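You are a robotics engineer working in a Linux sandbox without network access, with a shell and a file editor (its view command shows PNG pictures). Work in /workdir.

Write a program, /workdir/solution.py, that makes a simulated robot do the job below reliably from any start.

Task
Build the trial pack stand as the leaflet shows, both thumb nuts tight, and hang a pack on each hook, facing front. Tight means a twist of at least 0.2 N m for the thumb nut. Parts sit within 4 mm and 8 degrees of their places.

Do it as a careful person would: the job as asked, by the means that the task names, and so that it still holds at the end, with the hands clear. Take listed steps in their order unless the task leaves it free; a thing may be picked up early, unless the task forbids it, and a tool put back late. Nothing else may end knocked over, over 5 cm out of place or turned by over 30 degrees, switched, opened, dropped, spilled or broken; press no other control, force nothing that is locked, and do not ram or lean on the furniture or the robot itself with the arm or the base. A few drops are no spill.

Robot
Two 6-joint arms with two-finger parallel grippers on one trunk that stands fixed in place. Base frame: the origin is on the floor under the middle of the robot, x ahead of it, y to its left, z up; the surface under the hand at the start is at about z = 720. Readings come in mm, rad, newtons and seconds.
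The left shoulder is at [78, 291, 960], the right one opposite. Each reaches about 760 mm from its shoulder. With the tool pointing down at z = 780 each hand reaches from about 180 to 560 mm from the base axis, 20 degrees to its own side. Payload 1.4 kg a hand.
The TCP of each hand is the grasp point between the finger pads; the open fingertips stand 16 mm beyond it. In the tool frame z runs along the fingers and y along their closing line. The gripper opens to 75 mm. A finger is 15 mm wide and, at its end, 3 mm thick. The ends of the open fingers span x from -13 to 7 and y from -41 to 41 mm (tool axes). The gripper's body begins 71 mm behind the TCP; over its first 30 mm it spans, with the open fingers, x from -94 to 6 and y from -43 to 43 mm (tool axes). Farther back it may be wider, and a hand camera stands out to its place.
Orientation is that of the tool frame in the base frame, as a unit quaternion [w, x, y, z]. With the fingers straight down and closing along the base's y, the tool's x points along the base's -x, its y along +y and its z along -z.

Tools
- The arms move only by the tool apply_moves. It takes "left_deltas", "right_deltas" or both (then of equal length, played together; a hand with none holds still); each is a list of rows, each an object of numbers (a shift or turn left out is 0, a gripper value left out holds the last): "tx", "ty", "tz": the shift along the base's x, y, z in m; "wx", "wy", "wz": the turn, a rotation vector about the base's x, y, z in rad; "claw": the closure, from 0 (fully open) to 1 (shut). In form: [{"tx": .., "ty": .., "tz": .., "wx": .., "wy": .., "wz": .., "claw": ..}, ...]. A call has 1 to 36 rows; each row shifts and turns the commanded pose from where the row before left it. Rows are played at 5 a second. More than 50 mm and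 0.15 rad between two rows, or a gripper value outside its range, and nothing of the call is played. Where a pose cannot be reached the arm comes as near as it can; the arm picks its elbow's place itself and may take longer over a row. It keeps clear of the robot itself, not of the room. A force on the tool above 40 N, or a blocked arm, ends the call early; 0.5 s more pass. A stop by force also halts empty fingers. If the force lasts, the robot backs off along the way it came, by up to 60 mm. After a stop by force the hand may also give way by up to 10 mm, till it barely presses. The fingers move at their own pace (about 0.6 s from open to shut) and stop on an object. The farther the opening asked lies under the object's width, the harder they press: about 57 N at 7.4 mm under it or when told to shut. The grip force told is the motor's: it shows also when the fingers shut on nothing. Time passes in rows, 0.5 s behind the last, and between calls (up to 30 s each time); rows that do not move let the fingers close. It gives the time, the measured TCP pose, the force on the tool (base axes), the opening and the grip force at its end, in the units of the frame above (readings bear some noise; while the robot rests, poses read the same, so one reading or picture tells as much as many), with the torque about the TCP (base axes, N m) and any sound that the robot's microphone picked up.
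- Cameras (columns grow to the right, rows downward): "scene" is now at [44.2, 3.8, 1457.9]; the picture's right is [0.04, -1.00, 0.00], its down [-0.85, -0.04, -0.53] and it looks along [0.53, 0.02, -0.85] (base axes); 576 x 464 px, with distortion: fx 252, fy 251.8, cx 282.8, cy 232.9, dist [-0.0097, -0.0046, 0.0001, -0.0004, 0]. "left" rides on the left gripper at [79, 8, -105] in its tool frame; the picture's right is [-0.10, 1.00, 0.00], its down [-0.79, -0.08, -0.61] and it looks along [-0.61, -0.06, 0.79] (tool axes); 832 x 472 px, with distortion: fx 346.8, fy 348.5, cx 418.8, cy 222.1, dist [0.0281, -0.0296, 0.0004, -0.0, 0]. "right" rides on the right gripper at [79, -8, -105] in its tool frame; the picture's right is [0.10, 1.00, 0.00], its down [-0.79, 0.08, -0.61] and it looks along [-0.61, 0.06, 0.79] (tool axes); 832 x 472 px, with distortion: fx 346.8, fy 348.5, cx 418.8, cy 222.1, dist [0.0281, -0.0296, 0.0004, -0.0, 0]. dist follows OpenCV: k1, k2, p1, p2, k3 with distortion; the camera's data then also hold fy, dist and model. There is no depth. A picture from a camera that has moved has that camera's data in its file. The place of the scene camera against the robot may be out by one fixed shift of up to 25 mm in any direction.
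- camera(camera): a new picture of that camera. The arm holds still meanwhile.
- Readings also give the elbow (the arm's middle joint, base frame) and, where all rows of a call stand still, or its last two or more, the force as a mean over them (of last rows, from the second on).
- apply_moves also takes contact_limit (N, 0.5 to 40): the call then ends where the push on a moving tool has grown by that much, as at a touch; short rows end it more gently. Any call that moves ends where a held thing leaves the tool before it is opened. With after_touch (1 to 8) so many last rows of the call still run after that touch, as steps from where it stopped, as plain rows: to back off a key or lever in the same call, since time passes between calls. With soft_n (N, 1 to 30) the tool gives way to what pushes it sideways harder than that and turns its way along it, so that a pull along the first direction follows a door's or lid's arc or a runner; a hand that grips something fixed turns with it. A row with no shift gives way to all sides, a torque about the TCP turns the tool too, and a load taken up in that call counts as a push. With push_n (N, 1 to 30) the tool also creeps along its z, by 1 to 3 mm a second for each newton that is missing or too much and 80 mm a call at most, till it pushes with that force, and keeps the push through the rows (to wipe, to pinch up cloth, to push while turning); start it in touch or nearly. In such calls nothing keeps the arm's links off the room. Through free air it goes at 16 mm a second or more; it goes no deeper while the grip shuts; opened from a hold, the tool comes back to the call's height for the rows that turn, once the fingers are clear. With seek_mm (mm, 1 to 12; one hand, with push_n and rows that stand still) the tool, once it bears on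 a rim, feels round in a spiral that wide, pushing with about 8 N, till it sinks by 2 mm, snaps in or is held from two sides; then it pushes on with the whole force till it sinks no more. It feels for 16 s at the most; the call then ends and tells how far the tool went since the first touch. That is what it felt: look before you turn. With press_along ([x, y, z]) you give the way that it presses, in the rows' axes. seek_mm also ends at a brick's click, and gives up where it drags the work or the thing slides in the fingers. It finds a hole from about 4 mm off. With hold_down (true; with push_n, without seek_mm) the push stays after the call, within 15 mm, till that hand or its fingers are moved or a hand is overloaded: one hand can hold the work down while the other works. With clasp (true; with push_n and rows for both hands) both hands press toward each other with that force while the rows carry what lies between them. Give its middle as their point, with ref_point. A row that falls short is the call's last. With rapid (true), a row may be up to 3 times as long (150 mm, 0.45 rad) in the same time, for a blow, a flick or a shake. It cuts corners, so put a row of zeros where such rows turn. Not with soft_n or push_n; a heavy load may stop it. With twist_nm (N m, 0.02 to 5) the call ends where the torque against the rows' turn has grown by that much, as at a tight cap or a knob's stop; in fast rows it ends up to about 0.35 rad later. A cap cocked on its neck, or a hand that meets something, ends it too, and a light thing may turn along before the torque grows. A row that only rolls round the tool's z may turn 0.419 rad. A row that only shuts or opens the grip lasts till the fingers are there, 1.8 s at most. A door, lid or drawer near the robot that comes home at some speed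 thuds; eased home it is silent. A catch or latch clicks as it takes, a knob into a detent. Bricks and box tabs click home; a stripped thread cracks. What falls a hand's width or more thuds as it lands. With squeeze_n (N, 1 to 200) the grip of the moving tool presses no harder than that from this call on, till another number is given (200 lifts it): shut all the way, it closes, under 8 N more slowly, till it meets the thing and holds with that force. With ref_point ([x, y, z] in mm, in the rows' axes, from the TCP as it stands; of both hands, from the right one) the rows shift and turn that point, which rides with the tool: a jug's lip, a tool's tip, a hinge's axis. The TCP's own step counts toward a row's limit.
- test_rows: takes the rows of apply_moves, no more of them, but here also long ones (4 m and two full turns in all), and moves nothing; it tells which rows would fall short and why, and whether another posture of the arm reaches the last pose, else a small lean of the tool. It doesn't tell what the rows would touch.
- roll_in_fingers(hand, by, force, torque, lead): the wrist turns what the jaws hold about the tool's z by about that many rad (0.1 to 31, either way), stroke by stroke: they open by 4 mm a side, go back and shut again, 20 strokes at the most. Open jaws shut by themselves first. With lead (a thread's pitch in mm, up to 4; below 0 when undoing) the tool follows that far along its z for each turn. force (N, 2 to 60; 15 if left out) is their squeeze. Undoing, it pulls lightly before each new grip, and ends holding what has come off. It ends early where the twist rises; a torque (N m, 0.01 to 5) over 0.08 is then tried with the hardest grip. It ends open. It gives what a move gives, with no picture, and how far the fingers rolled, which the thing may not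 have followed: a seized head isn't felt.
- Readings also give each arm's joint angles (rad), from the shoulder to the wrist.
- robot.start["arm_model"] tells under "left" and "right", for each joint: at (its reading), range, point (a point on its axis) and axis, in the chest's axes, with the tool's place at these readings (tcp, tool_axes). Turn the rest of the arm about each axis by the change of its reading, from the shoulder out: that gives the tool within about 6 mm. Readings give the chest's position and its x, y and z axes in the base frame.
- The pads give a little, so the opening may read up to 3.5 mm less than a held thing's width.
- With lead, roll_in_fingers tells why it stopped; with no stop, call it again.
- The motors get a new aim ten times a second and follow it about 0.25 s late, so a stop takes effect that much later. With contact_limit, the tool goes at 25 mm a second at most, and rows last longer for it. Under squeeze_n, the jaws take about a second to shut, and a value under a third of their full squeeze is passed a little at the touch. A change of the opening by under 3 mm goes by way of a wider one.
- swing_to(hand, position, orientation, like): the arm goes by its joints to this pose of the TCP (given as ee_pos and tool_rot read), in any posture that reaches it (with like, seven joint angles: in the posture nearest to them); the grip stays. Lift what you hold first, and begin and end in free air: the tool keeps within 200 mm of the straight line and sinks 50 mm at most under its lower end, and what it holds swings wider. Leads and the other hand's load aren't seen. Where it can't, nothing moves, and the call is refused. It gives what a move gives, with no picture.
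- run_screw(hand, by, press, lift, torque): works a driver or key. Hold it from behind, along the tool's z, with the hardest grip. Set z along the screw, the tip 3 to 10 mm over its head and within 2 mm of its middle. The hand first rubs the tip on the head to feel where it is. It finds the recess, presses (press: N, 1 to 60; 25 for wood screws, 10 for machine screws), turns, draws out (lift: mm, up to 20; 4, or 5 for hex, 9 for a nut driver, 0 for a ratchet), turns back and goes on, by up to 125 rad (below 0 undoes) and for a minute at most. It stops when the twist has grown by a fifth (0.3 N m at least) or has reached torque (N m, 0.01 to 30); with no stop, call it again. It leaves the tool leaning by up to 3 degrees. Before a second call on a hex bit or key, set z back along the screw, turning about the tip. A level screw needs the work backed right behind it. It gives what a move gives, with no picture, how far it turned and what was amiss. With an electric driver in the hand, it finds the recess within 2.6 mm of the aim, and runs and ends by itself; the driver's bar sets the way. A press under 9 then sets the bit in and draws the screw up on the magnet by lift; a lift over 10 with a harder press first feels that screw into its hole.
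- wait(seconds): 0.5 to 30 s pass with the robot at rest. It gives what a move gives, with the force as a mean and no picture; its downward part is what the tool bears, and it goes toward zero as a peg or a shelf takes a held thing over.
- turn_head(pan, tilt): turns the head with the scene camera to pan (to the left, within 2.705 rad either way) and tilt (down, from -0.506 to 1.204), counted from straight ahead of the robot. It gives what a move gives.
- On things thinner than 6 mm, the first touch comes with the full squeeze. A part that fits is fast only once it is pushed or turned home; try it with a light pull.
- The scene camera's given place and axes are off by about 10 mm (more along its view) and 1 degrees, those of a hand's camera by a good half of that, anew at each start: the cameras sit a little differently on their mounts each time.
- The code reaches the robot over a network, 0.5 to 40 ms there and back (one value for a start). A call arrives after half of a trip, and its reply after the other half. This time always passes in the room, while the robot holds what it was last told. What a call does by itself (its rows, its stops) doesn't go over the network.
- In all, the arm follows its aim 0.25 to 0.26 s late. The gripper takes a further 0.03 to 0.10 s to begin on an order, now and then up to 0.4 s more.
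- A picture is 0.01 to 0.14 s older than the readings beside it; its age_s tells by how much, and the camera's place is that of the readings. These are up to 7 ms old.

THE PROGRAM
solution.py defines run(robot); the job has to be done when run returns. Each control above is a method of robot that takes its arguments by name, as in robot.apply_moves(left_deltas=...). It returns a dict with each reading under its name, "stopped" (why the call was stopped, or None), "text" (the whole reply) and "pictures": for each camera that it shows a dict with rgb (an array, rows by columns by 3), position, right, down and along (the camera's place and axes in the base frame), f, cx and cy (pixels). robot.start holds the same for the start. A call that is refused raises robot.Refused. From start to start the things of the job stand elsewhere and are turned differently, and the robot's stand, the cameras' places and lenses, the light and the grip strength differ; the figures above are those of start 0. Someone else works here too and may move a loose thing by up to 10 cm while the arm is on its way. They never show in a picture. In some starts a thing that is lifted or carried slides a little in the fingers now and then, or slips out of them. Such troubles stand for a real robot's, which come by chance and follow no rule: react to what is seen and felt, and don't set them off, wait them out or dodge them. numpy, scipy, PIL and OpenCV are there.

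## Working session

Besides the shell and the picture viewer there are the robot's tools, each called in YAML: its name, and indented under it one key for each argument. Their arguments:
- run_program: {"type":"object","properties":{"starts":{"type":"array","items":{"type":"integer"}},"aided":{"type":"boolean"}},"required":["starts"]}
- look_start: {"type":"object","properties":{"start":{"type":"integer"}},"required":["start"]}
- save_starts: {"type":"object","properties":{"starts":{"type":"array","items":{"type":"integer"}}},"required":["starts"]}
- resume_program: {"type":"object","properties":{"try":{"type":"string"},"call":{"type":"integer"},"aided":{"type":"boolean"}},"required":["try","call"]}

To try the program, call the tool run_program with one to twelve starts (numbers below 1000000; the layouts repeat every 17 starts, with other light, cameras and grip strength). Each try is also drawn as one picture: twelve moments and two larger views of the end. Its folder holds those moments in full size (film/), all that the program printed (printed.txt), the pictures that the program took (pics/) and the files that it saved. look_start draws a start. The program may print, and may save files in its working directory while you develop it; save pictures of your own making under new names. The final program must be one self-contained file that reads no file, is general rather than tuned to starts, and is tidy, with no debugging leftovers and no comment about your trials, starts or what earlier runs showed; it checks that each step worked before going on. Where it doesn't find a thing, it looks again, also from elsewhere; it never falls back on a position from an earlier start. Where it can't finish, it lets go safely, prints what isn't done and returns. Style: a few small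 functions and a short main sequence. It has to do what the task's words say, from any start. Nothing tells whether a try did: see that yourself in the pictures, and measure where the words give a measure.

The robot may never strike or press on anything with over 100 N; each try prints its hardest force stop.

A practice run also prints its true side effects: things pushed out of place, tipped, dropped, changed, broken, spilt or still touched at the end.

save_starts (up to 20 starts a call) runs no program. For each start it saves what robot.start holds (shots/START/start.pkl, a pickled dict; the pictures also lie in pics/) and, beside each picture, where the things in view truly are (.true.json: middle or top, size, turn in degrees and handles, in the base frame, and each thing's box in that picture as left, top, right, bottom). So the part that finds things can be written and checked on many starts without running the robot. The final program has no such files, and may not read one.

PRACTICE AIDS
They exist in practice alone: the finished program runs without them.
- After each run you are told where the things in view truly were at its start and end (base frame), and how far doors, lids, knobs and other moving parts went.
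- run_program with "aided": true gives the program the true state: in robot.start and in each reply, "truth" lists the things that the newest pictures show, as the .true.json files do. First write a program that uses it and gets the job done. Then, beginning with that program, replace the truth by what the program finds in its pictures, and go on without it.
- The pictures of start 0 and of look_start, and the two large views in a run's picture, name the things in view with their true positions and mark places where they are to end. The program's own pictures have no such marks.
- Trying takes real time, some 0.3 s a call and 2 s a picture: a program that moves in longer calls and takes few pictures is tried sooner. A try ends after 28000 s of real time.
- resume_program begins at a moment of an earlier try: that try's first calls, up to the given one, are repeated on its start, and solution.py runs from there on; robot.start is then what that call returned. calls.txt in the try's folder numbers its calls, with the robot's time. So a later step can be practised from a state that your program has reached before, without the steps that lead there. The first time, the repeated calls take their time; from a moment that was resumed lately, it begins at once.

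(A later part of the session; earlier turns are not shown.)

```bash
cd /workdir/dev; sed -i 's/spot (\\w+ post/spot +(\\w+ post/' /tmp/r2.py; (timeout 1500 python3 /tmp/r2.py 051_start35 051_start36 051_start37 050_start24 > /tmp/o1 2>&1 &) ; (timeout 1500 python3 /tmp/r2.py 051_start42 051_start46 051_start50 048_start9 048_start11 > /tmp/o2 2>&1 &) ; cat src/i_plan.py src/j_hands.py
```

```text
# ---------------------------------------------------------------- planning

HOP, STANDOFF = 6.0, 65.0
NUT_REACH, ROD_ROOM, SOCKET_REACH, TRAIL = 420.0, 370.0, 560.0, 260.0
SHOULDERS = np.array([60 + 300j, 60 - 300j])
NUT_HANDS = dict(zip(NUTS, SIDE))

# One move of a part: where it is to lie, the pose to let it go in, and whether that is the end of its way.
Hop = namedtuple('Hop', 'hand grip place landing last')


def vacancy(things):
    """A map of how far each place is from the footprints of some things."""
    mask = np.ones(GRID.shape[:2], np.uint8)
    for shape, pose in things:
        cv2.fillConvexPoly(mask, cv2.convexHull(cells(apply(pose, shape.corners))[:, ::-1].copy()), 0)
    return depth_in(mask)


def cheapest_way(leave, arrive, goals, direct):
    """The costs of leaving and of arriving hold a row for the start, some for goals and the rest for places between,
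    and a column for each grip. Gives the total and the hops as (from, grip, to)."""
    rows = np.arange(len(leave))
    onward, layers, ways = np.where((rows > 0) & (rows <= goals), 0, np.inf), [], []
    for hops in range(4):
        reached = arrive + onward[:, None]
        totals = leave + reached.min(0)
        layers.insert(0, (totals.argmin(1), reached.argmin(0)))
        place, way = 0, []
        for grips, ends in layers:
            way.append((place, grips[place], ends[grips[place]]))
            place = way[-1][2]
        ways += [(totals[0].min(), way)] if direct or hops else []
        if ways and ways[-1][0] < HOP * (hops + 1):
            break
        onward = np.where(rows > goals, totals.min(1) + HOP, np.inf)
    return min(ways, key=lambda entry: entry[0])


def awkwardness(places):
    """How badly the base, at each place (x, y, yaw), stands for turning its nuts and for hanging its packs."""
    studs = carried(places, np.array([-1, 1]) * SOCKET_X + 1j * SOCKET_Y)
    tips = carried(places, np.array([-1, 1]) * HOOK_PITCH + 1j * (SOCKET_Y + ROD_TIP[1]))
    return ((((places[..., 2] + 270) % 360 - 180) / 25) ** 2 + (np.maximum(0, (ROD_ROOM - tips.real) / 15) ** 2).sum(-1)
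            + (np.maximum(0, (abs(studs - SHOULDERS) - NUT_REACH) / 12) ** 2).sum(-1))


def trail(places, side, goals):
    """The places that the base passes when one socket is drawn straight to a point: it follows like a trailer."""
    arm = complex(side * SOCKET_X, SOCKET_Y)
    lever = np.exp(1j * places[:, 2:] * DEG) * arm
    socket = places[:, :1] + 1j * places[:, 1:2] + lever
    pull = (goals[:, None] - socket) * np.linspace(0, 1, 11)[1:] + 1e-6
    askew = np.angle(lever / pull)
    swing = 2 * np.arctan(np.tan(askew / 2) * np.exp(-abs(pull) / TRAIL)) - askew
    centre = socket + pull - lever * np.exp(1j * swing)
    return np.stack([centre.real, centre.imag, places[:, 2:] + swing / DEG], -1)


def carried(places, points):
    """Where points of the base are at some places; points are complex numbers."""
    return places[..., :1] + 1j * places[..., 1:2] + np.exp(1j * places[..., 2:] * DEG) * points


class Planner(Eyes):
    """Chooses hands, grips, places to put things aside and the way of the base."""

    def resting_places(self, name, keep_clear, count=240):
        """Free places for a part, each with the pose to let it go in. A part that is upright stays so."""
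        kind = KINDS[name]
        manners = [(kind.rests[0], EYE)]
        if self.pose(name)[2, 2] < 0.7:
            manners, count = list(product(kind.rests[:1] * 3 + kind.rests[1:5], kind.leans)), 2 * count
        free = np.minimum(self.floor + 5, vacancy(self.obstacles(name, *SIDE) + keep_clear))
        spots = CHANCE.permutation(GRID[(free > 25) & (GRID[..., 0] < 580) & (np.abs(GRID[..., 1] - 80) < 400)])
        places = ((shift(*spot) @ rz(CHANCE.uniform(0, 360)) @ rest, lean)
                  for spot, (rest, lean) in islice(zip(cycle(spots), cycle(manners)), 22 * count))
        roomy = ((place, kind.leaning(place, lean)) for place, lean in places
                 if on_map(free, apply(place, kind.shape.dots)).min() > 20)
        return list(islice(roomy, count))

    def exposure(self, name, place):
        """A cost for leaving a part near the table's edge."""
        return max(0, 130 - on_map(self.inland, apply(place, KINDS[name].shape.corners)).min()) / 50

    def grip_costs(self, grips, places, entry=shift(0, 0, 45), standoff=STANDOFF):
        """For each place the cost of each grip with the left hand, then with the right."""
        tools = places[:, None] @ np.array([grip.pose for grip in grips])
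        lowest = np.transpose([(gripper_shape(grip.width).corners @ tools[:, index, 2, :3].T).min(0) for index, grip in enumerate(grips)])
        costs = np.where(lowest + tools[..., 2, 3] > TABLE + 1, [grip.cost / 2 for grip in grips], np.inf)
        stages = (tools, tools @ shift(0, 0, -standoff), entry @ tools)
        return np.hstack([costs + np.max([self.strain(hand, stage) for stage in stages], 0) for hand in SIDE])

    def tightness(self, name, hand, grip, place, obstacles):
        """A cost that grows as the open hand or its arm comes near other things on the way to a grip."""
        bodies, own = [(gripper_shape(round(grip.opening)), EYE)], KINDS[name].shape
        room = 9
        for back in (0, 20, 40, STANDOFF):
            tool = place @ grip.pose @ shift(0, 0, -back)
            room = min(room, self.arm_room(hand, self.angles_for(hand, tool), obstacles) - 5)
            room = self.clearance(bodies, tool, obstacles, room, table=False)
            if room < 1.5 or gap(bodies[0][0], tool, own, place, 2) < 1.5:
                return np.inf
        return (9 - room) / 3

    def hardship(self, name, obstacles):
        """The cost of the easiest grip on a part among some things."""
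        grips, place, least = KINDS[name].grips, self.pose(name), np.inf
        for cost, (hand, grip) in zip(self.grip_costs(grips, place[None])[0], product(SIDE, grips)):
            if cost < least:
                least = min(least, cost + self.tightness(name, hand, grip, place, obstacles))
        return least

    def plan(self, name, goals, entry, keep_clear=None):
        """The first hop of the cheapest way for a part to one of its goals, which it enters from the pose entry.
        With keep_clear the part is only put aside."""
        grips, obstacles = KINDS[name].grips, self.obstacles(name, *SIDE)
        places = np.swapaxes([(pose, pose) for pose in (self.pose(name), *goals)] + self.resting_places(name, keep_clear or [], 240 + 120 * min(3, self.setbacks)), 0, 1)
        costs = np.array([self.grip_costs(grips, poses) for poses in places]) + self.whims(2 * len(grips))
        costs[1] += [[self.exposure(name, place) + (not np.allclose(place, landing))] for place, landing in zip(*places)]
        costs[1, 1:len(goals) + 1] = self.grip_costs(grips, np.array(goals), entry, 25) + [
            0 if grip.fits and NUT_HANDS.get(name, hand) == hand else np.inf for hand, grip in product(SIDE, grips)]
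        checked = np.zeros(costs.shape, bool)
        if self.frames[name].parent in SIDE:
            nearest = min(grips, key=lambda grip: size(untwist(self.frames[name].local @ grip.pose)))
            costs[0, 0] = [0 if grip is nearest and self.held(hand) == name else np.inf for hand, grip in product(SIDE, grips)]
            checked[0, 0] = True
        for _ in range(1500):
            total, way = cheapest_way(*costs, len(goals), keep_clear is None)
            fresh = [entry_ for start, column, end in way for entry_ in ((0, start, column), (1, end, column)) if not checked[entry_]]
            if total == np.inf:
                break
            arriving, row, column = fresh[0] if fresh else (1, way[0][2], way[0][1])
            hand, grip, place = list(SIDE)[column // len(grips)], grips[column % len(grips)], places[arriving, row]
            if not fresh:
                return Hop(hand, grip, *places[:, row], row <= len(goals))
            if row == 0 or row > len(goals):
                costs[fresh[0]] += self.tightness(name, hand, grip, place, obstacles + (keep_clear or []) * bool(row))
            elif keep_clear is None:
                costs[fresh[0]] += sum(self.tightness(name, hand, grip, pose, obstacles) for pose in (place, entry @ place))
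            checked[fresh[0]] = True
            costs += 0.02 * ~checked
        raise Hemmed(name)

    def base_way(self):
        """Strokes, each a socket's side and places (x, y, yaw), that drag the base to where the job is within reach."""
        start, riders = flat(self.pose('base')), self.family('base') + self.family('holder')
        fixed = np.min([self.room, self.floor + 20, self.inland + 15, vacancy([(HOLDER.shape, self.pose('holder'))])], 0)
        rim = BASE.shape.dots[BASE.shape.dots[:, 2] == FEET][::3, :2] @ [1, 1j]
        room_now = on_map(fixed, apply(self.pose('base'), np.c_[rim.real, rim.imag, 0 * rim.real])).min()
        loose = {name: apply(self.pose(name), KINDS[name].shape.dots[::len(KINDS[name].shape.dots) // 8])[:, :2] @ [1, 1j]
                 for name in self.parts if name not in riders}

        def ways(sides, plans):
            strokes = [np.broadcast_to(start, (len(plans), 1, 3))]
            for side, goals in zip(sides, (plans @ [1, 1j]).T):
                strokes.append(trail(strokes[-1][:, -1], side, goals))
            return np.stack(strokes[1:], 1)

        def costs(sides, way):
            points = carried(way, rim)
            room = on_map(fixed, np.stack([points.real, points.imag], -1)).min(3)
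            cost = (np.maximum(0, 22 - room) ** 2).mean((1, 2)) / 25 + (np.maximum(0, 25 - room[:, -1, -1]) / 10) ** 2
            cost += (np.maximum(0, min(12, room_now) - room.min((1, 2))) / 5) ** 2
            sockets = carried(way, (sides * SOCKET_X + 1j * SOCKET_Y)[:, None, None])
            lengths = abs(sockets[:, :, -1, 0] - sockets[:, :, 0, 0])
            strain = np.maximum(0, np.maximum(abs(sockets - SHOULDERS).min(3) - SOCKET_REACH, 260 - sockets[..., 0].real))
            cost += (0.5 + lengths / 400 + (strain.max(2) / 40) ** 2).sum(1)
            for name, dots in loose.items():
                local = (dots - carried(way, 0)) * np.exp(-1j * way[..., 2:] * DEG)
                apart = np.maximum(abs(local.real) - 140, abs(local.imag) - 60).min((1, 2, 3))
                cost += np.clip((28 - apart) / 10, 0, 1) * (3 if name in HOOKS else 0.8)
            return cost + awkwardness(way[:, -1, -1])

        found = []
        for count, first, _ in product((1, 2, 3, 4, 5), (-1, 1), range(3)):
            sides = first * (-1) ** np.arange(count)
            mean = np.c_[np.full(count, 440.0), 30 - sides * SOCKET_X]
            deviation = np.where(np.arange(count) < count - 2, 140.0, 50)[:, None]
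            for size_ in [400] + [80] * 4 * count:
                plans = CHANCE.normal(mean, deviation, (size_, count, 2))
                elite = plans[np.argsort(costs(sides, ways(sides, plans)))[:10]]
                mean, deviation = elite.mean(0), 0.3 * deviation + 0.7 * elite.std(0)
            way = ways(sides, elite[:1])
            found.append((costs(sides, way)[0] + self.whims(1)[0] / 2, list(zip(sides, way[0]))))
        for _, strokes in sorted(found, key=lambda entry: entry[0]):
            with suppress(Setback):
                for begin, (side, way) in zip([start] + [way[-1] for _, way in strokes], strokes):
                    self.socket_grip(side, begin, way, loose)
                return strokes
        raise Setback('there is no way for the base')

    def socket_grip(self, side, start, way, cleared=()):
        """The hand and the grip on a socket that drag the base farthest along a way, and the number of places."""
        grips = [grip for grip in BASE.grips if grip.pose[0, 3] * side > 0]
        places = np.array([on_table(place) for place in (start, *way)])
        obstacles, best = self.obstacles('base', *SIDE, *cleared), (-9, None, None, 0)
        costs = self.grip_costs(grips, places) + self.whims(2 * len(grips))
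        reaches = np.cumprod(costs < np.inf, 0).sum(0) - 1
        merits = 2 * reaches - np.where(np.arange(len(places))[:, None] <= reaches, costs, 0).max(0)
        for column in np.argsort(-merits):
            hand, grip, merit = list(SIDE)[column // len(grips)], grips[column % len(grips)], merits[column]
            if merit <= best[0]:
                break
            merit -= self.tightness('base', hand, grip, places[0], obstacles + self.riders('base'))
            bodies, count = [(gripper_shape(round(grip.opening)), EYE)], 0
            for tool in places[1:reaches[column] + 1] @ grip.pose if merit > best[0] else ():
                if self.clearance(bodies, tool, obstacles, self.arm_room(hand, self.angles_for(hand, tool), obstacles), False) < 8:
                    break
                count += 1
            if count and merit - 2 * (reaches[column] - count) > best[0]:
                best = (merit - 2 * (reaches[column] - count), hand, grip, count)
        if not best[3]:
            raise Setback('the base cannot be gripped')
        return best[1:]

    def riders(self, name):
        return [(KINDS[part].shape, self.pose(part)) for part in self.family(name)[1:]]


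# ---------------------------------------------------------------- taking and leaving things

class Hands(Planner):
    """Takes parts up, carries them and lets them go."""

    def seat(self, name):
        return self.pose(SEATS[name][0]) @ SEATS[name][1]

    def grasp(self, name, hand, grip):
        """Shuts a hand on a part, looking twice on the way."""
        self.park(OTHER[hand])
        self.travel(hand, self.pose(name) @ grip.pose @ shift(0, 0, -STANDOFF), grip.opening)
        for back in (27, 0):
            if name not in self.look(hand):
                self.sure -= set(self.family(name) + [self.frames[name].parent])
                self.withdraw(hand, 40 - back)
                raise Setback(f'the {name} is not where it was')
            self.glide(hand, self.pose(name) @ grip.pose @ shift(0, 0, -back), tolerance=0.8 + back / 20, contact_limit=22)
        self.jaws(hand, 0, squeeze_n=KINDS[name].squeeze)
        if not grip.least < self.openings[hand] < grip.width + 1.5:
            self.loosen(name, SHIFTED)
            self.sure.discard(name)
            self.let_go(hand, grip)
            raise Setback(f'the fingers did not close on the {name} as they should')

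    def way_out(self, name, tool):
        """How a part is lifted: off the rod if it hangs on one, else straight up or, under the bar, aslant."""
        if self.frames[name].parent in HOOKS:
            return self.pose(name)[:3, :3] @ ENTRIES[name][:3, 3]
        ways, hand = [(0, 0, 45), (0, 0, 8) - 40 * tool[:3, 2]], [(gripper_shape(40), EYE)]
        rooms = [self.clearance(hand, shift(*way) @ tool, self.obstacles(name, *SIDE), 5) for way in ways]
        return ways[int(self.askew(name) and rooms[1] > rooms[0])]

    def pick_up(self, name, hand, grip):
        lift = self.way_out(name, self.pose(name) @ grip.pose)
        self.grasp(name, hand, grip)
        pads = self.pose(hand) @ grip.centre
        askew = untwist(inv(pads) @ self.pose(name) @ grip.pose @ grip.centre)
        pose = pads @ twist(askew * [1, 0, 1, 0, 1, 0]) @ inv(grip.pose @ grip.centre)
        self.place(name, hand, pose, spread(1.2, 0.3, 1.2, 0.7, 2, 0.7), pads)
        self.grips[hand] = grip
        self.glide(hand, shift(*lift) @ self.pose(hand), leg=16, rounds=0)
        self.check_load(hand)

    def allow_slide(self, hand, shifted, turned, sunk):
        """Allows for a part having shifted, turned and sunk between the pads, by some mm and degrees."""
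        name, pads = self.held(hand), self.pose(hand) @ self.grips[hand].centre
        down = sunk * np.r_[pads[2, :3] * [1, 0, 1], 0, 0, 0]
        self.loosen(name, spread(shifted, shifted / 10, shifted, turned / 10, turned, turned / 10) + np.outer(down, down), pads)

    def check_load(self, hand):
        """Looks at a part in the hand; tells whether it could be made out."""
        name = self.held(hand)
        if self.openings[hand] < self.grips[hand].least:
            self.lose(name)
            raise Setback(f'the {name} has slipped out of the hand')
        for amount in (1, 2, 3):
            self.allow_slide(hand, amount, 3 * amount, 6 * amount)
            if name in self.look(hand):
                return True
        return False

    def lose(self, name):
        """Takes a part to have fallen down."""
        self.place(name, 'table', shift(*self.pose(name)[:2, 3], TABLE) @ KINDS[name].rests[0], SHIFTED)
        self.sure -= {part for part in self.parts if norm((self.pose(part) - self.pose(name))[:2, 3]) < 120}
        self.facing[name] = 0.0
        self.fallen.add(name)
        self.lost.add(name)

    def tool_for(self, hand, pose):
        """Where a hand has to be for the part in it to be at a pose."""
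        return pose @ inv(self.frames[self.held(hand)].local)

    def withdraw(self, hand, distance):
        """Draws a hand back along its fingers, as far as the arm's reach allows."""
        while distance > 15 and leeway(inverse(hand, self.reading(hand) @ shift(0, 0, -distance))) < 0:
            distance -= 5
        self.play(hand, [np.r_[-distance * self.pose(hand)[:3, 2], 0, 0, 0]], pace=15)

    def let_go(self, hand, grip):
        self.jaws(hand, grip.opening, squeeze_n=200)
        self.withdraw(hand, STANDOFF)

    def set_down(self, hand, place, landing):
        name = self.held(hand)
        self.travel(hand, self.tool_for(hand, shift(0, 0, 40) @ landing))
        self.check_load(hand)
        self.glide(hand, self.tool_for(hand, shift(0, 0, 4) @ landing), tolerance=1.2)
        self.play(hand, [[0, 0, -5.5, 0, 0, 0]], pace=3)
        self.place(name, 'table', place, SHIFTED)
        self.let_go(hand, self.grips[hand])
        self.sure.discard(name)
        self.look(hand)
        if name not in self.sure and not self.examine(name):
            self.locate(name)

    def unload(self, hand):
        """Puts what a hand holds down wherever there is room."""
        name = self.held(hand)
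        cost = lambda poses: self.strain(hand, self.tool_for(hand, poses[1])) + self.exposure(name, poses[1])
        for place, landing in sorted(self.resting_places(name, []), key=cost):
            tool = self.tool_for(hand, landing)
            if self.clearance(self.bodies(hand)[:1], tool, self.obstacles(hand)) > 1:
                with suppress(Blocked):
                    return self.set_down(hand, place, landing)

    def take(self, name, goals, entry, keep_clear=None):
        """Has a part in a hand for the next hop of its way, and gives that hop."""
        if name not in map(self.held, SIDE):
            self.find(name)
            hop = self.plan(name, goals, entry, keep_clear)
            self.pick_up(name, hop.hand, hop.grip)
        self.heed_label(name)
        hop = self.plan(name, goals, entry, keep_clear or ([] if self.unread(name) else None))
        self.park(OTHER[hop.hand])
        return hop

    def fetch(self, name):
        """Takes a part so that it can be fitted, putting it down and taking it anew if need be. Gives the hand."""
        for _ in range(7):
            seat = self.seat(name)
            hop = self.take(name, [seat @ twin for twin in KINDS[name].twins], seat @ ENTRIES[name] @ inv(seat))
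            if hop.last:
                self.swap(name, inv(hop.place) @ seat)
                return hop.hand
            self.set_down(hop.hand, hop.place, hop.landing)
        raise Setback(f'the {name} cannot be gripped as it has to be')

    def put_aside(self, name, *keep_clear):
        """Moves a part to a free place from which it can go to its seat later."""
        places = self.base_places or [self.pose('base')]
        goals = [finished(name, places[-1]) @ twin for twin in KINDS[name].twins]
        keep_clear = [*keep_clear, *((BASE.shape, place) for place in places), *stand_before(name, places[-1])]
        hop = self.take(name, goals, EYE, keep_clear)
        self.set_down(hop.hand, hop.place, hop.landing)

    def make_room(self, name):
        """Puts aside a loose part that lies near one that cannot be taken."""
        middle = apply(self.pose(name), KINDS[name].shape.middle)
        near = {part: norm(apply(self.pose(part), KINDS[part].shape.dots) - middle, axis=1).min() + 40 * self.whims(1)[0]
                for part in self.parts if self.frames[part].parent in ('table', 'holder') and part not in (name, *TRAYS, *POSTS)}
        if min(near.values(), default=np.inf) < 150 and not any(map(self.held, SIDE)):
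            self.put_aside(min(near, key=near.get), (ELBOW_ROOM, shift(*middle[:2], TABLE)))

    def drag_base(self, side, way):
        """Drags the base along a way by one socket, watching how it twists between the fingers.
        Tells whether it has come out as planned."""
        near = lambda place, limit: abs(np.diff(carried(np.array([flat(self.pose('base')), place]), np.array([-140, 140])), axis=0)).max() < limit
        while len(way) and not near(way[-1], 8):
            hand, grip, count = self.socket_grip(side, flat(self.pose('base')), way)
            self.grasp('base', hand, grip)
            offset = inv(on_table(flat(self.pose('base')))) @ self.pose(hand)
            led = lambda: on_table(flat(self.pose(hand) @ inv(offset)))
            for place in [*way[:count][::-1][::2][::-1], way[count - 1]]:
                lag = inv(led()) @ on_table(flat(self.pose('base')))
                stopped = self.play(hand, [self.miss(hand, on_table(place) @ offset)], pace=12)
                self.place('base', 'table', led() @ lag, spread(2, 2, 0.5, 0.3, 0.3, 4), shift(*self.pose(hand)[:3, 3]))
                if stopped or 'base' not in self.look(hand) or self.openings[hand] > grip.width + 2.5:
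                    break
            self.loosen('base', spread(5, 5, 0.3, 0.2, 0.2, 3))
            self.let_go(hand, grip)
            self.sure.discard('base')
            self.find('base')
            if not near(way[count - 1], 25):
                return False
            way = way[count:]
        return True
```

```bash
cd /workdir/dev; cat src/k_fit.py src/l_job.py
```

```text
# ---------------------------------------------------------------- fitting parts together

SEATS = {**{name: ('base', shift(x, SOCKET_Y, PLATE)) for name, x in zip(POSTS, (-SOCKET_X, SOCKET_X))},
         'bar': ('base', shift(0, SOCKET_Y, PLATE + SHOULDER)),
         **{name: (post, shift(0, 0, SHOULDER + BAR_HEIGHT)) for name, post in zip(NUTS, POSTS)},
         **{name: ('bar', shift(x, 0, BAR_HEIGHT)) for name, x in zip(HOOKS, (-HOOK_PITCH, 0, HOOK_PITCH))},
         **{name: (hook, shift(0, -30, ROD_Z + 3.3 - HOLE_TOP)) for name, hook in zip(PACKS, HOOKS)}}
ENTRIES = {**dict.fromkeys(POSTS + ['bar'], shift(0, 0, 42)), **dict.fromkeys(NUTS, shift(0, 0, 18)),
           **dict.fromkeys(HOOKS, shift(0, 0, 32)), **dict.fromkeys(PACKS, shift(0, -45, 8))}
ASIDE = [(0, 0), (0, 0), (0, 0), (1, 0), (-1, 0), (0, 1), (0, -1), (0, 0), (1, 1), (-1, -1), (1, -1), (-1, 1)]
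NUT_OPENING, SNUG, TIGHT = 43, 0.15, 0.27

# A point of a held part, the point of another part that it has to meet, and how the held part leans meanwhile.
Mate = namedtuple('Mate', 'name point target mouth lean', defaults=[EYE])


def finished(name, base):
    """The pose that a part has in the finished stand."""
    return base if name == 'base' else finished(SEATS[name][0], base) @ SEATS[name][1]


def stand_before(name, base):
    """The shapes and poses of the parts that are fitted before one."""
    return [(KINDS[part].shape, finished(part, base)) for part in takewhile(lambda part: part != name, SEATS)]


def seated(name):
    return Mate(name, (0, 0, 0), SEATS[name][0], SEATS[name][1][:3, 3])


class Fitter(Hands):
    """Leads a held part into its seat; where there is little play, the other hand's camera watches."""

    def offset(self, name):
        return inv(self.seat(name)) @ self.pose(name)

    def locate(self, name):
        """A part that got lost over its seat may be in it after all."""
        if name in SEATS and name in self.parts and norm(self.offset(name)[:2, 3]) < 30:
            self.place(name, SEATS[name][0], self.seat(name), spread(1.5, 4 if name in PACKS else 1.5, 3, 2, 2, 2), self.seat(name))
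            if self.examine(name):
                return self.lost.discard(name)
        super().locate(name)

    def apart(self, mate):
        """Where the held point is against the one it has to meet, in the seat's axes."""
        way = apply(self.pose(mate.name), mate.point) - apply(self.pose(mate.target), mate.mouth)
        return way @ self.seat(mate.name)[:3, :3]

    def doubt(self, mate):
        """The level direction in which a mate is least well known, and the deviation in it."""
        carry = self.pose(mate.name)[:2, :3] @ adjoint(shift(*-np.array(mate.point)))[:3]
        variances, directions = np.linalg.eigh(carry @ self.relative(mate.name, mate.target)[1] @ carry.T)
        return np.r_[directions[:, 1], 0], np.sqrt(variances[1])

    def present(self, hand):
        """Holds a part before its seat and makes sure that the stand is still where it was."""
        name = self.held(hand)
        self.travel(hand, self.tool_for(hand, self.seat(name) @ shift(*15 * unit(ENTRIES[name][:3, 3])) @ ENTRIES[name]))
        self.check_load(hand)
        if 'base' in self.missed and not self.seen & set(self.family('base')):
            self.sure.discard('base')
            raise Setback('the base is not where it was')

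    def bring(self, name):
        hand = self.fetch(name)
        self.present(hand)
        return hand

    def watch(self, hand, mate):
        """Has the other hand look at a mate from the side, across the direction that is least well known."""
        witness, home = OTHER[hand], self.tool_for(hand, self.seat(mate.name))
        before, in_vain = np.inf, []
        for tries_left in reversed(range(5)):
            point, (axis, deviation) = apply(self.pose(mate.target), mate.mouth), self.doubt(mate)
            if self.watched == mate[:4] and not (0.7 < deviation < 0.85 * before and tries_left > 1):
                break
            before = deviation if self.watched else np.inf
            self.allow_slide(hand, *((0.05, 0.15) if self.watched else (2.5, 1.5)), 6)
            seen = self.peer(witness, point, lambda rays: 3 * abs(rays[:, 2] + 0.4) + 5 * (rays @ axis) ** 2 + alike(rays, in_vain),
                             backs=(50, 80, 120, 170, 220, 270), avoid=[home, home @ shift(0, 0, -STANDOFF)])
            if seen is None:
                break
            self.watched = mate[:4] if seen & {mate.target, 'base'} else None
            if not self.watched:
                in_vain.append(unit(point - self.pose(witness + ' camera')[:3, 3]))
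                if len(in_vain) > 1 or not tries_left:
                    self.sure.discard('base')
                    raise Setback(f'the seat of the {mate.name} is not to be seen')
            elif mate.name not in seen:
                self.check_load(hand)
        if self.meets_robot(hand, [self.miss(hand, home)]):
            self.withdraw(witness, 40)

    def glance(self, hand, askew=0.1, both=True):
        """Takes in a picture from the watching hand, if there is one, and one from the holding hand."""
        name = self.held(hand)
        stand = [name, *(self.family('base') if name in HOOKS + PACKS else ['base', 'bar', *POSTS])]
        self.allow_slide(hand, askew, 3 * askew, 2)
        seen = self.look(OTHER[hand] if self.watched else hand, stand)
        if name not in seen and not self.check_load(hand) and name not in self.look(OTHER[hand], stand):
            raise Setback(f'the {name} cannot be made out in the hand')
        if name in seen and both and self.watched:
            self.look(hand, stand)

    def steer(self, hand, mate, way, gain, **options):
        """Moves the held point by a way in the seat's axes, and turns the part about it if it is well out of line."""
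        seat, point = self.seat(mate.name), apply(self.pose(mate.name), mate.point)
        askew = between(self.pose(mate.name), seat @ mate.lean)[3:]
        askew *= gain * max(0, 1 - 0.6 * DEG / norm(askew))
        goal = shift(*point + seat[:3, :3] @ way) @ twist(np.r_[0, 0, 0, askew]) @ shift(*-point) @ self.pose(hand)
        self.insist(self.play(hand, [self.miss(hand, goal)], **options))

    def lead(self, hand, mate, place, tolerance=1.0):
        """Takes the held point to a place against the other one."""
        for gain in (0.9, 0.7, 0.7, 0.7):
            if norm(place - self.apart(mate)) > tolerance:
                self.steer(hand, mate, gain * (place - self.apart(mate)), gain, pace=8)

    def sink(self, hand, mate, height, aside=(0, 0), gain=0.5, press=7.0):
        """Lowers the held point to a height in even steps, which keep the joints' friction steady.
        Ends early when the hand trails its command by press mm; gives how far it trails."""
        behind = 0.0
        while (apart := self.apart(mate))[2] > height + 1.5 and behind < press:
            self.steer(hand, mate, np.r_[gain * (aside - apart[:2]), -3.5], gain)
            behind += 3.5 + self.apart(mate)[2] - apart[2]
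        return max(0, behind)

    def engage(self, hand, mate, lift=18.0, depth=3.5, alone=0):
        """Gets the held point past the mouth. If it bears on a rim instead, the hand lifts it and tries again.
        So many tries are made alone before the other hand comes to watch. Gives how far the hand trails."""
        for attempt, aside in enumerate(ASIDE):
            if attempt >= alone:
                self.watch(hand, mate)
            self.sink(hand, mate, 6, aside, gain=0.7, press=20)
            self.glance(hand)
            behind = self.sink(hand, mate, -3.5 - depth, aside)
            self.glance(hand, 0.4, both=False)
            if self.apart(mate)[2] < -depth:
                return behind
            if mate.target in POSTS:
                self.loosen(mate.target, spread(0, 0, 0, 0.5, 0.5, 0))
            self.steer(hand, mate, (*aside, lift + behind) - self.apart(mate), 1, pace=8)
            self.glance(hand, 0.3)
        raise Setback(f'the {mate.name} does not go into its seat')

    def release(self, hand, play):
        """Lets a part go in its seat, where it has some play, and checks that it stays there."""
        name, witness = self.held(hand), self.watched and OTHER[hand]
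        self.place(name, SEATS[name][0], self.seat(name), play, self.seat(name))
        self.let_go(hand, self.grips[hand])
        self.watched = None
        if name not in self.look(hand) | (self.look(witness) if witness else set()) and not self.examine(name):
            self.lose(name)
            raise Setback(f'the {name} has not stayed in its seat')

    def fit_post(self, name):
        hand = self.bring(name)
        self.engage(hand, seated(name)._replace(mouth=(*SEATS[name][1][:2, 3], SOCKET_TOP)))
        self.sink(hand, seated(name), 3)
        self.release(hand, spread(0.4, 0.4, 3, 0.7, 0.7, 1.5))

    def fit_bar(self, name):
        """Sets one eye over its stud, then the other."""
        hand = self.bring(name)
        eyes = [Mate(name, (x, 0, 0), post, (0, 0, STUD_TOP)) for x, post in zip((-SOCKET_X, SOCKET_X), POSTS)]
        eyes.sort(key=lambda eye: -norm(apply(self.frames[name].local, eye.point)))
        for _ in range(4):
            waiting = [eye for eye in eyes if self.apart(eye)[2] > -2.5]
            if waiting:
                lean = ry(np.sign(waiting[0].point[0]) * (4 if waiting == eyes else -3))
                self.engage(hand, waiting[0]._replace(lean=lean), 18 if waiting == eyes else 8)
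        self.sink(hand, seated(name), 2, gain=0.7)
        self.glance(hand)
        self.release(hand, spread(2, 2, 3, 1.5, 1, 1))

    def sweep(self, hand, name, *tools):
        """For some tool poses in the frame of a nut's seat, joint angles that take them clockwise round the stud."""
        seat = finished(name, self.pose('base'))
        angles = np.array([[self.angles_for(hand, seat @ rz(yaw) @ tool) for yaw in range(0, 360, 8)] for tool in tools])
        angles = angles[:, np.argsort(angles[0, :, 5])]
        within = ((leeway(angles) > 0.08) & (angles[..., 2] > ELBOW_BEND + 17 * DEG)).all(0)
        runs = np.flatnonzero(np.diff(np.r_[0, within, 0])).reshape(-1, 2)
        if np.ptp(runs, axis=1).max(initial=0) < 6:
            raise Setback(f'the {name} cannot be turned where the base stands')
        return angles[:, slice(*max(runs, key=np.ptp))]

    def roll(self, hand, path, **options):
        """Runs through the part of a sweep that lies ahead of the wrist."""
        ahead = (path[:, 5] - self.joints(hand).angles[5]) * (path[-1, 5] - path[0, 5]) > 0
        return self.follow(hand, path[ahead] if ahead.any() else path[-1:], **options)

    def start_nut(self, name):
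        """Sets a nut on its stud and gives it its first turn before letting go."""
        hand = self.fetch(name)
        before_seat = shift(0, 0, 15) @ ENTRIES[name] @ inv(self.frames[name].local)
        start = self.joints(hand).true_pose(self.sweep(hand, name, before_seat)[0, 1])
        self.swap(name, rz(flat(inv(start @ self.frames[name].local) @ self.seat(name))[2]))
        self.present(hand)
        behind = self.engage(hand, seated(name)._replace(mouth=(0, 0, STUD_TOP)), 12, 1.2)
        self.watched = None
        self.park(OTHER[hand])
        self.roll(hand, self.sweep(hand, name, shift(0, 0, 5) @ inv(self.frames[name].local))[0], twist_nm=SNUG)
        self.place(name, SEATS[name][0], self.seat(name) @ shift(0, 0, 5.5), spread(0.3, 0.3, 1.5, 1, 1, 1))
        self.play(hand, [[0, 0, behind, 0, 0, 0]])

    def reach_nut(self, hand, name):
        """Gets a hand to a nut that is already on its stud."""
        if not self.examine(name):
            self.lose(name)
            raise Setback(f'the {name} has come off')
        self.park(OTHER[hand])
        sweep = self.sweep(hand, name, aimed_at((0, 0, 55), 0, 0))[0]
        self.travel(hand, self.joints(hand).true_pose(sweep[sweep[:, 2].argmax()]), NUT_OPENING)
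        self.look(hand)

    def regrip_nut(self, hand, name):
        """Lets a nut go, turns back above it and grips it anew. Gives the sweep for the next stroke."""
        over = lambda height: aimed_at((0, 0, np.clip(self.offset(name)[2, 3], 0, 6) + height), 0, 0)
        self.jaws(hand, NUT_OPENING)
        self.insist(self.roll(hand, self.sweep(hand, name, over(30))[0, ::-1]))
        self.loosen(name, spread(0, 0, 0.7, 0, 0, 0))
        self.look(hand)
        path = self.sweep(hand, name, over(20.5), over(30))[0]
        self.glide(hand, self.joints(hand).true_pose(path[0]), tolerance=1.8, rounds=3)
        self.jaws(hand, 0, squeeze_n=200)
        if abs(self.openings[hand] - 26) > 3:
            raise Setback(f'the fingers did not close on the {name} as they should')
        return path

    def twist_read(self, hand):
        return self.reply[hand + '_wrist_torque'][2]

    def twist_on(self, hand, wanted):
        """Turns on in small steps until the wrist's torque reads as wanted; gives the highest reading."""
        highest = 0.0
        for _ in range(14):
            if highest < wanted:
                self.play(hand, [[0, 0, 0, 0, 0, -2.5 * DEG]])
                highest = max(highest, self.twist_read(hand))
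        return highest

    def fit_nut(self, name):
        """Turns a nut down stroke by stroke till it stops the hand, then measures the twist that it takes."""
        hand, stopped, turned, twist_borne, friction = NUT_HANDS[name], None, 0.0, 0.0, [0.12]
        if self.frames[name].parent == SEATS[name][0]:
            self.reach_nut(hand, name)
        else:
            self.start_nut(name)
        while turned < 20 * np.pi:
            path, idle = self.regrip_nut(hand, name), np.median(friction)
            if stopped and (twist_borne := self.twist_on(hand, idle + TIGHT + 0.07) - idle) > TIGHT:
                break
            stopped = self.roll(hand, path, twist_nm=SNUG) or self.twist_read(hand) > idle + SNUG
            friction += [] if stopped else [self.twist_read(hand)]
            turned += np.ptp(path[:, 5])
        self.jaws(hand, NUT_OPENING)
        self.withdraw(hand, 40)
        self.look(hand)
        if twist_borne <= TIGHT or self.offset(name)[2, 3] > 2.5:
            raise Setback(f'the {name} has not come tight')
        print(f'The {name} is tight: it bears {twist_borne:.2f} N m.')
        self.tight.add(name)

    def fit_hook(self, name):
        """Sets a hook over the bar and pushes it down between its stops."""
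        hand = self.bring(name)
        self.engage(hand, seated(name)._replace(point=(0, 0, -19)), alone=2)
        self.sink(hand, seated(name), -8, press=10)
        self.glance(hand, 0.4)
        self.release(hand, spread(1.5, 0.3, 1.5, 2, 2, 1))

    def fit_pack(self, name):
        """Leads the hole in a pack's tab over the raised tip of the rod and on to the rod's middle."""
        hand, hole = self.bring(name), Mate(name, (0, 0, 80), SEATS[name][0], ROD_TIP)
        for place in ((0, -14, 0), (0, -6, 0), (0, 4, -1.5), (0, 13, -5)):
            self.lead(hand, hole, place)
            self.glance(hand, 0.3)
        if self.apart(hole)[1] < 7:
            raise Setback(f'the rod has missed the hole of the {name}')
        self.lead(hand, seated(name), (0, 0, 4), 1.5)
        self.lead(hand, seated(name), (0, 0, 0.5), 1.5)
        self.glance(hand, 0.3)
        self.release(hand, spread(1.5, 4, 1, 4, 3, 4))


# ---------------------------------------------------------------- the job

class Job(Fitter):
    """The steps of the leaflet, each checked and, if need be, tried again."""

    def __init__(self, robot):
        super().__init__(robot)
        self.grips, self.watched, self.tight = {}, None, set()
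        self.base_places = []

    def set_base(self):
        """Brings the base to where both arms can work on it, after clearing its way."""
        self.find('base')
        for tolerance in (2, 2, 3, 4, 6, 9):
            now = awkwardness(flat(self.pose('base')))
            strokes = self.base_way() if now > tolerance else None
            if strokes is None or now < awkwardness(strokes[-1][1][-1]) + tolerance:
                return
            self.clear_way([on_table(place) for _, way in strokes for place in way[1::2]])
            all(self.drag_base(*stroke) for stroke in strokes)
        raise Setback('the base has not got to its place')

    def loose_parts(self):
        return [name for name in SEATS if name in self.parts and self.frames[name].parent in ('table', *SIDE)]

    def clear_way(self, places):
        """Puts aside what lies where the base is going to pass."""
        self.base_places = places
        room = vacancy([(BASE.shape, place) for place in places])
        for name in self.loose_parts():
            if on_map(room, apply(self.pose(name), KINDS[name].shape.dots)).min() < 16 or name in map(self.held, SIDE):
                self.put_aside(name)
        self.base_places = []

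    def clear_stand(self):
        """Puts aside what the stand would hem in as it grows."""
        trays = [(KINDS[name].shape, self.pose(name)) for name in TRAYS] + [(DECK, EYE)]
        for name in self.loose_parts():
            if self.hardship(name, trays + stand_before(name, self.pose('base'))) > self.hardship(name, trays) + 1.5:
                self.attempt(self.put_aside, name)

    def done(self, name):
        if name not in self.parts or self.frames[name].parent != SEATS[name][0]:
            return False
        x, y, z, *angles = np.abs(untwist(self.offset(name)))
        if name in NUTS:
            return name in self.tight
        if name in PACKS:
            return y < 18 and max(x, z) < 8 and norm(angles) < 20 * DEG and self.facing[name] > 0
        return self.offset(name)[2, 3] < 3 and z < 8 and max(x, y) < (8 if name == 'bar' else 3.5) and norm(angles) < 8 * DEG

    def fit(self, name):
        self.find('base')
        if name not in map(self.held, SIDE):
            self.find(name)
        if not self.done(name):
            getattr(self, 'fit_' + name.split()[-1])(name)
        if not self.done(name) and not (self.examine(name) and self.done(name)):
            raise Setback(f'the {name} does not sit as it should')

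    def recover(self):
        """Gets the hands clear after a setback; a held part is drawn out of its seat but kept."""
        self.watched = None
        for hand in sorted(SIDE, key=lambda hand: bool(self.held(hand))):
            with suppress(Setback):
                name = self.held(hand)
                if name:
                    self.check_load(hand)
                    if norm(self.offset(name)[:3, 3]) < norm(ENTRIES[name][:3, 3]):
                        self.glide(hand, self.tool_for(hand, self.seat(name) @ ENTRIES[name]), leg=12, rounds=1)
            if not self.held(hand):
                if self.clearance(self.bodies(hand), self.pose(hand), self.obstacles(hand)) < 15:
                    self.jaws(hand, min(75, self.openings[hand] + 14), squeeze_n=200)
                    self.withdraw(hand, 40)
                self.give_way(hand)

    def attempt(self, step, *arguments):
        """Does a step that the job may get on without."""
        try:
            step(*arguments)
        except (Setback, self.robot.Refused):
            self.recover()

    def persist(self, step, *arguments):
        """Does a step, with some new tries after setbacks."""
        for self.setbacks in range(7):
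            try:
                return step(*arguments)
            except (Setback, self.robot.Refused) as setback:
                print(f'Setback: {setback}.')
                self.sure -= {'base', *arguments}
                self.recover()
                if isinstance(setback, Hemmed) and self.setbacks:
                    self.attempt(self.make_room, setback.name)
        raise Setback('too many setbacks')

    def inspect(self):
        """Looks at the stand from the front; a pack that does not hang there any more is to be hung anew."""
        stand = self.pose('bar') @ shift(0, -30, -30)
        self.park('right')
        seen = self.peer('left', stand[:3, 3], lambda rays: -5 * rays @ stand[:3, :3] @ (0, 0.85, -0.5), backs=(120, 170))
        for name in PACKS:
            if name not in (seen or ()) and not self.examine(name):
                self.lose(name)

    def finish(self):
        """Empties the hands, gets them clear and tells how things stand."""
        for hand in SIDE:
            with suppress(Setback):
                if self.held(hand):
                    self.persist(self.unload, hand)
            with suppress(Setback):
                self.park(hand)
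        left_over = [name for name in SEATS if not self.done(name)]
        print(f'Not done: {", ".join(left_over)}.' if left_over else 'The stand is built and the packs hang on it.')


def run(robot):
    job = Job(robot)
    with suppress(Setback):
        for step in (job.survey, job.take_stock, job.set_base, job.clear_stand):
            job.persist(step)
        for name in SEATS:
            job.persist(job.fit, name)
        job.persist(job.inspect)
        for name in PACKS:
            job.persist(job.fit, name)
    job.finish()
```

```bash
sleep 240; cat /tmp/o1 /tmp/o2
```

```text
start35 160 left post True 7s 0.05 [ 514. -113.  726.] err [ 8. -4. -5.]
start35 163 left post True 7s 0.06 [ 510. -110.  726.] err [ 4. -1. -5.]
start36 296 right post True 7s 0.072 [522. -97. 729.] err [ 1.  5. -7.]
start36 299 right post True 8s 0.064 [519. -95. 728.] err [-2.  7. -8.]
start36 314 right post True 8s 0.045 [ 521. -103.  733.] err [ 0. -1. -3.]
start37 65 bar False 8s 0.011 [ 326. -145.  729.] err [  2. -14.  -2.]
start37 68 bar True 9s 0.048 [ 324. -133.  735.] err [ 0. -2.  4.]
start37 277 bar False 11s -0.001 [ 364. -126.  732.] err [-8. 11. -9.]
start37 283 bar False 9s -0.007 [ 369. -221.  730.] err [ -3. -84. -11.]
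start37 291 bar False 12s 0.023 [ 371. -152.  732.] err [ -1. -15.  -9.]
start37 296 bar False 15s 0.013 [ 362. -135.  734.] err [-10.   2.  -7.]
start24 34 first hook True 6s 0.056 [348. -81. 726.] err [ 1.  2. -1.]
start24 37 first hook True 4s 0.043 [546. -49. 731.] err [199.  34.   4.]
start42 125 left post True 8s 0.067 [517. -60. 728.] err [-1. -2.  1.]
start42 128 left post True 7s 0.104 [520. -60. 725.] err [ 2. -2. -2.]
start42 516 left post True 7s 0.044 [345. 256. 724.] err [ 2.  2. -3.]
start42 519 left post True 8s 0.063 [343. 252. 726.] err [ 0. -2. -1.]
start42 841 left post True 5s 0.048 [ 505. -169.  728.] err [-3. -3.  1.]
start42 844 left post True 6s 0.088 [ 506. -171.  724.] err [-2. -5. -3.]
start46 256 left post True 6s 0.099 [424. 109. 737.] err [-4.  2.  2.]
start46 259 left post True 7s 0.033 [433. 130. 745.] err [ 5. 23. 10.]
start46 298 left post True 6s 0.057 [351. 313. 737.] err [-7.  0. 10.]
start46 301 left post False 7s 0.016 [364. 267. 728.] err [  6. -46.   1.]
start46 307 left post False 6s -0.015 [354. 114. 746.] err [  -4. -199.   19.]
start46 342 left post False 5s 0.018 [242. -32. 738.] err [-116. -345.   11.]
start50 172 left post True 9s 0.076 [565.  47. 725.] err [ 0. -2. -2.]
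start50 175 left post True 9s 0.065 [546.  60. 723.] err [-19.  11.  -4.]
start50 189 left post False 8s -0.002 [ 465. -222.  751.] err [-100. -271.   24.]
start50 194 left post True 12s 0.083 [565.  48. 726.] err [-0. -1. -1.]
start50 257 left post True 6s 0.112 [512. 131. 723.] err [ 0. -4. -4.]
start50 260 left post True 7s 0.083 [513. 135. 723.] err [ 1. -0. -4.]
start9 32 first hook True 4s 0.036 [ 667. -133.  756.] err [272. -68.  25.]
start9 35 first hook True 4s 0.056 [396. -63. 730.] err [ 1.  2. -1.]
start9 47 first hook True 4s 0.038 [394. -64. 730.] err [-1.  1. -1.]
start9 50 first hook False 5s 0.018 [ 639. -113.  729.] err [244. -48.  -2.]
start11 37 second hook True 3s 0.033 [ 404. -289.  739.] err [ 1. -2. -1.]
start11 40 second hook True 4s 0.032 [ 404. -289.  739.] err [ 1. -2. -1.]
```

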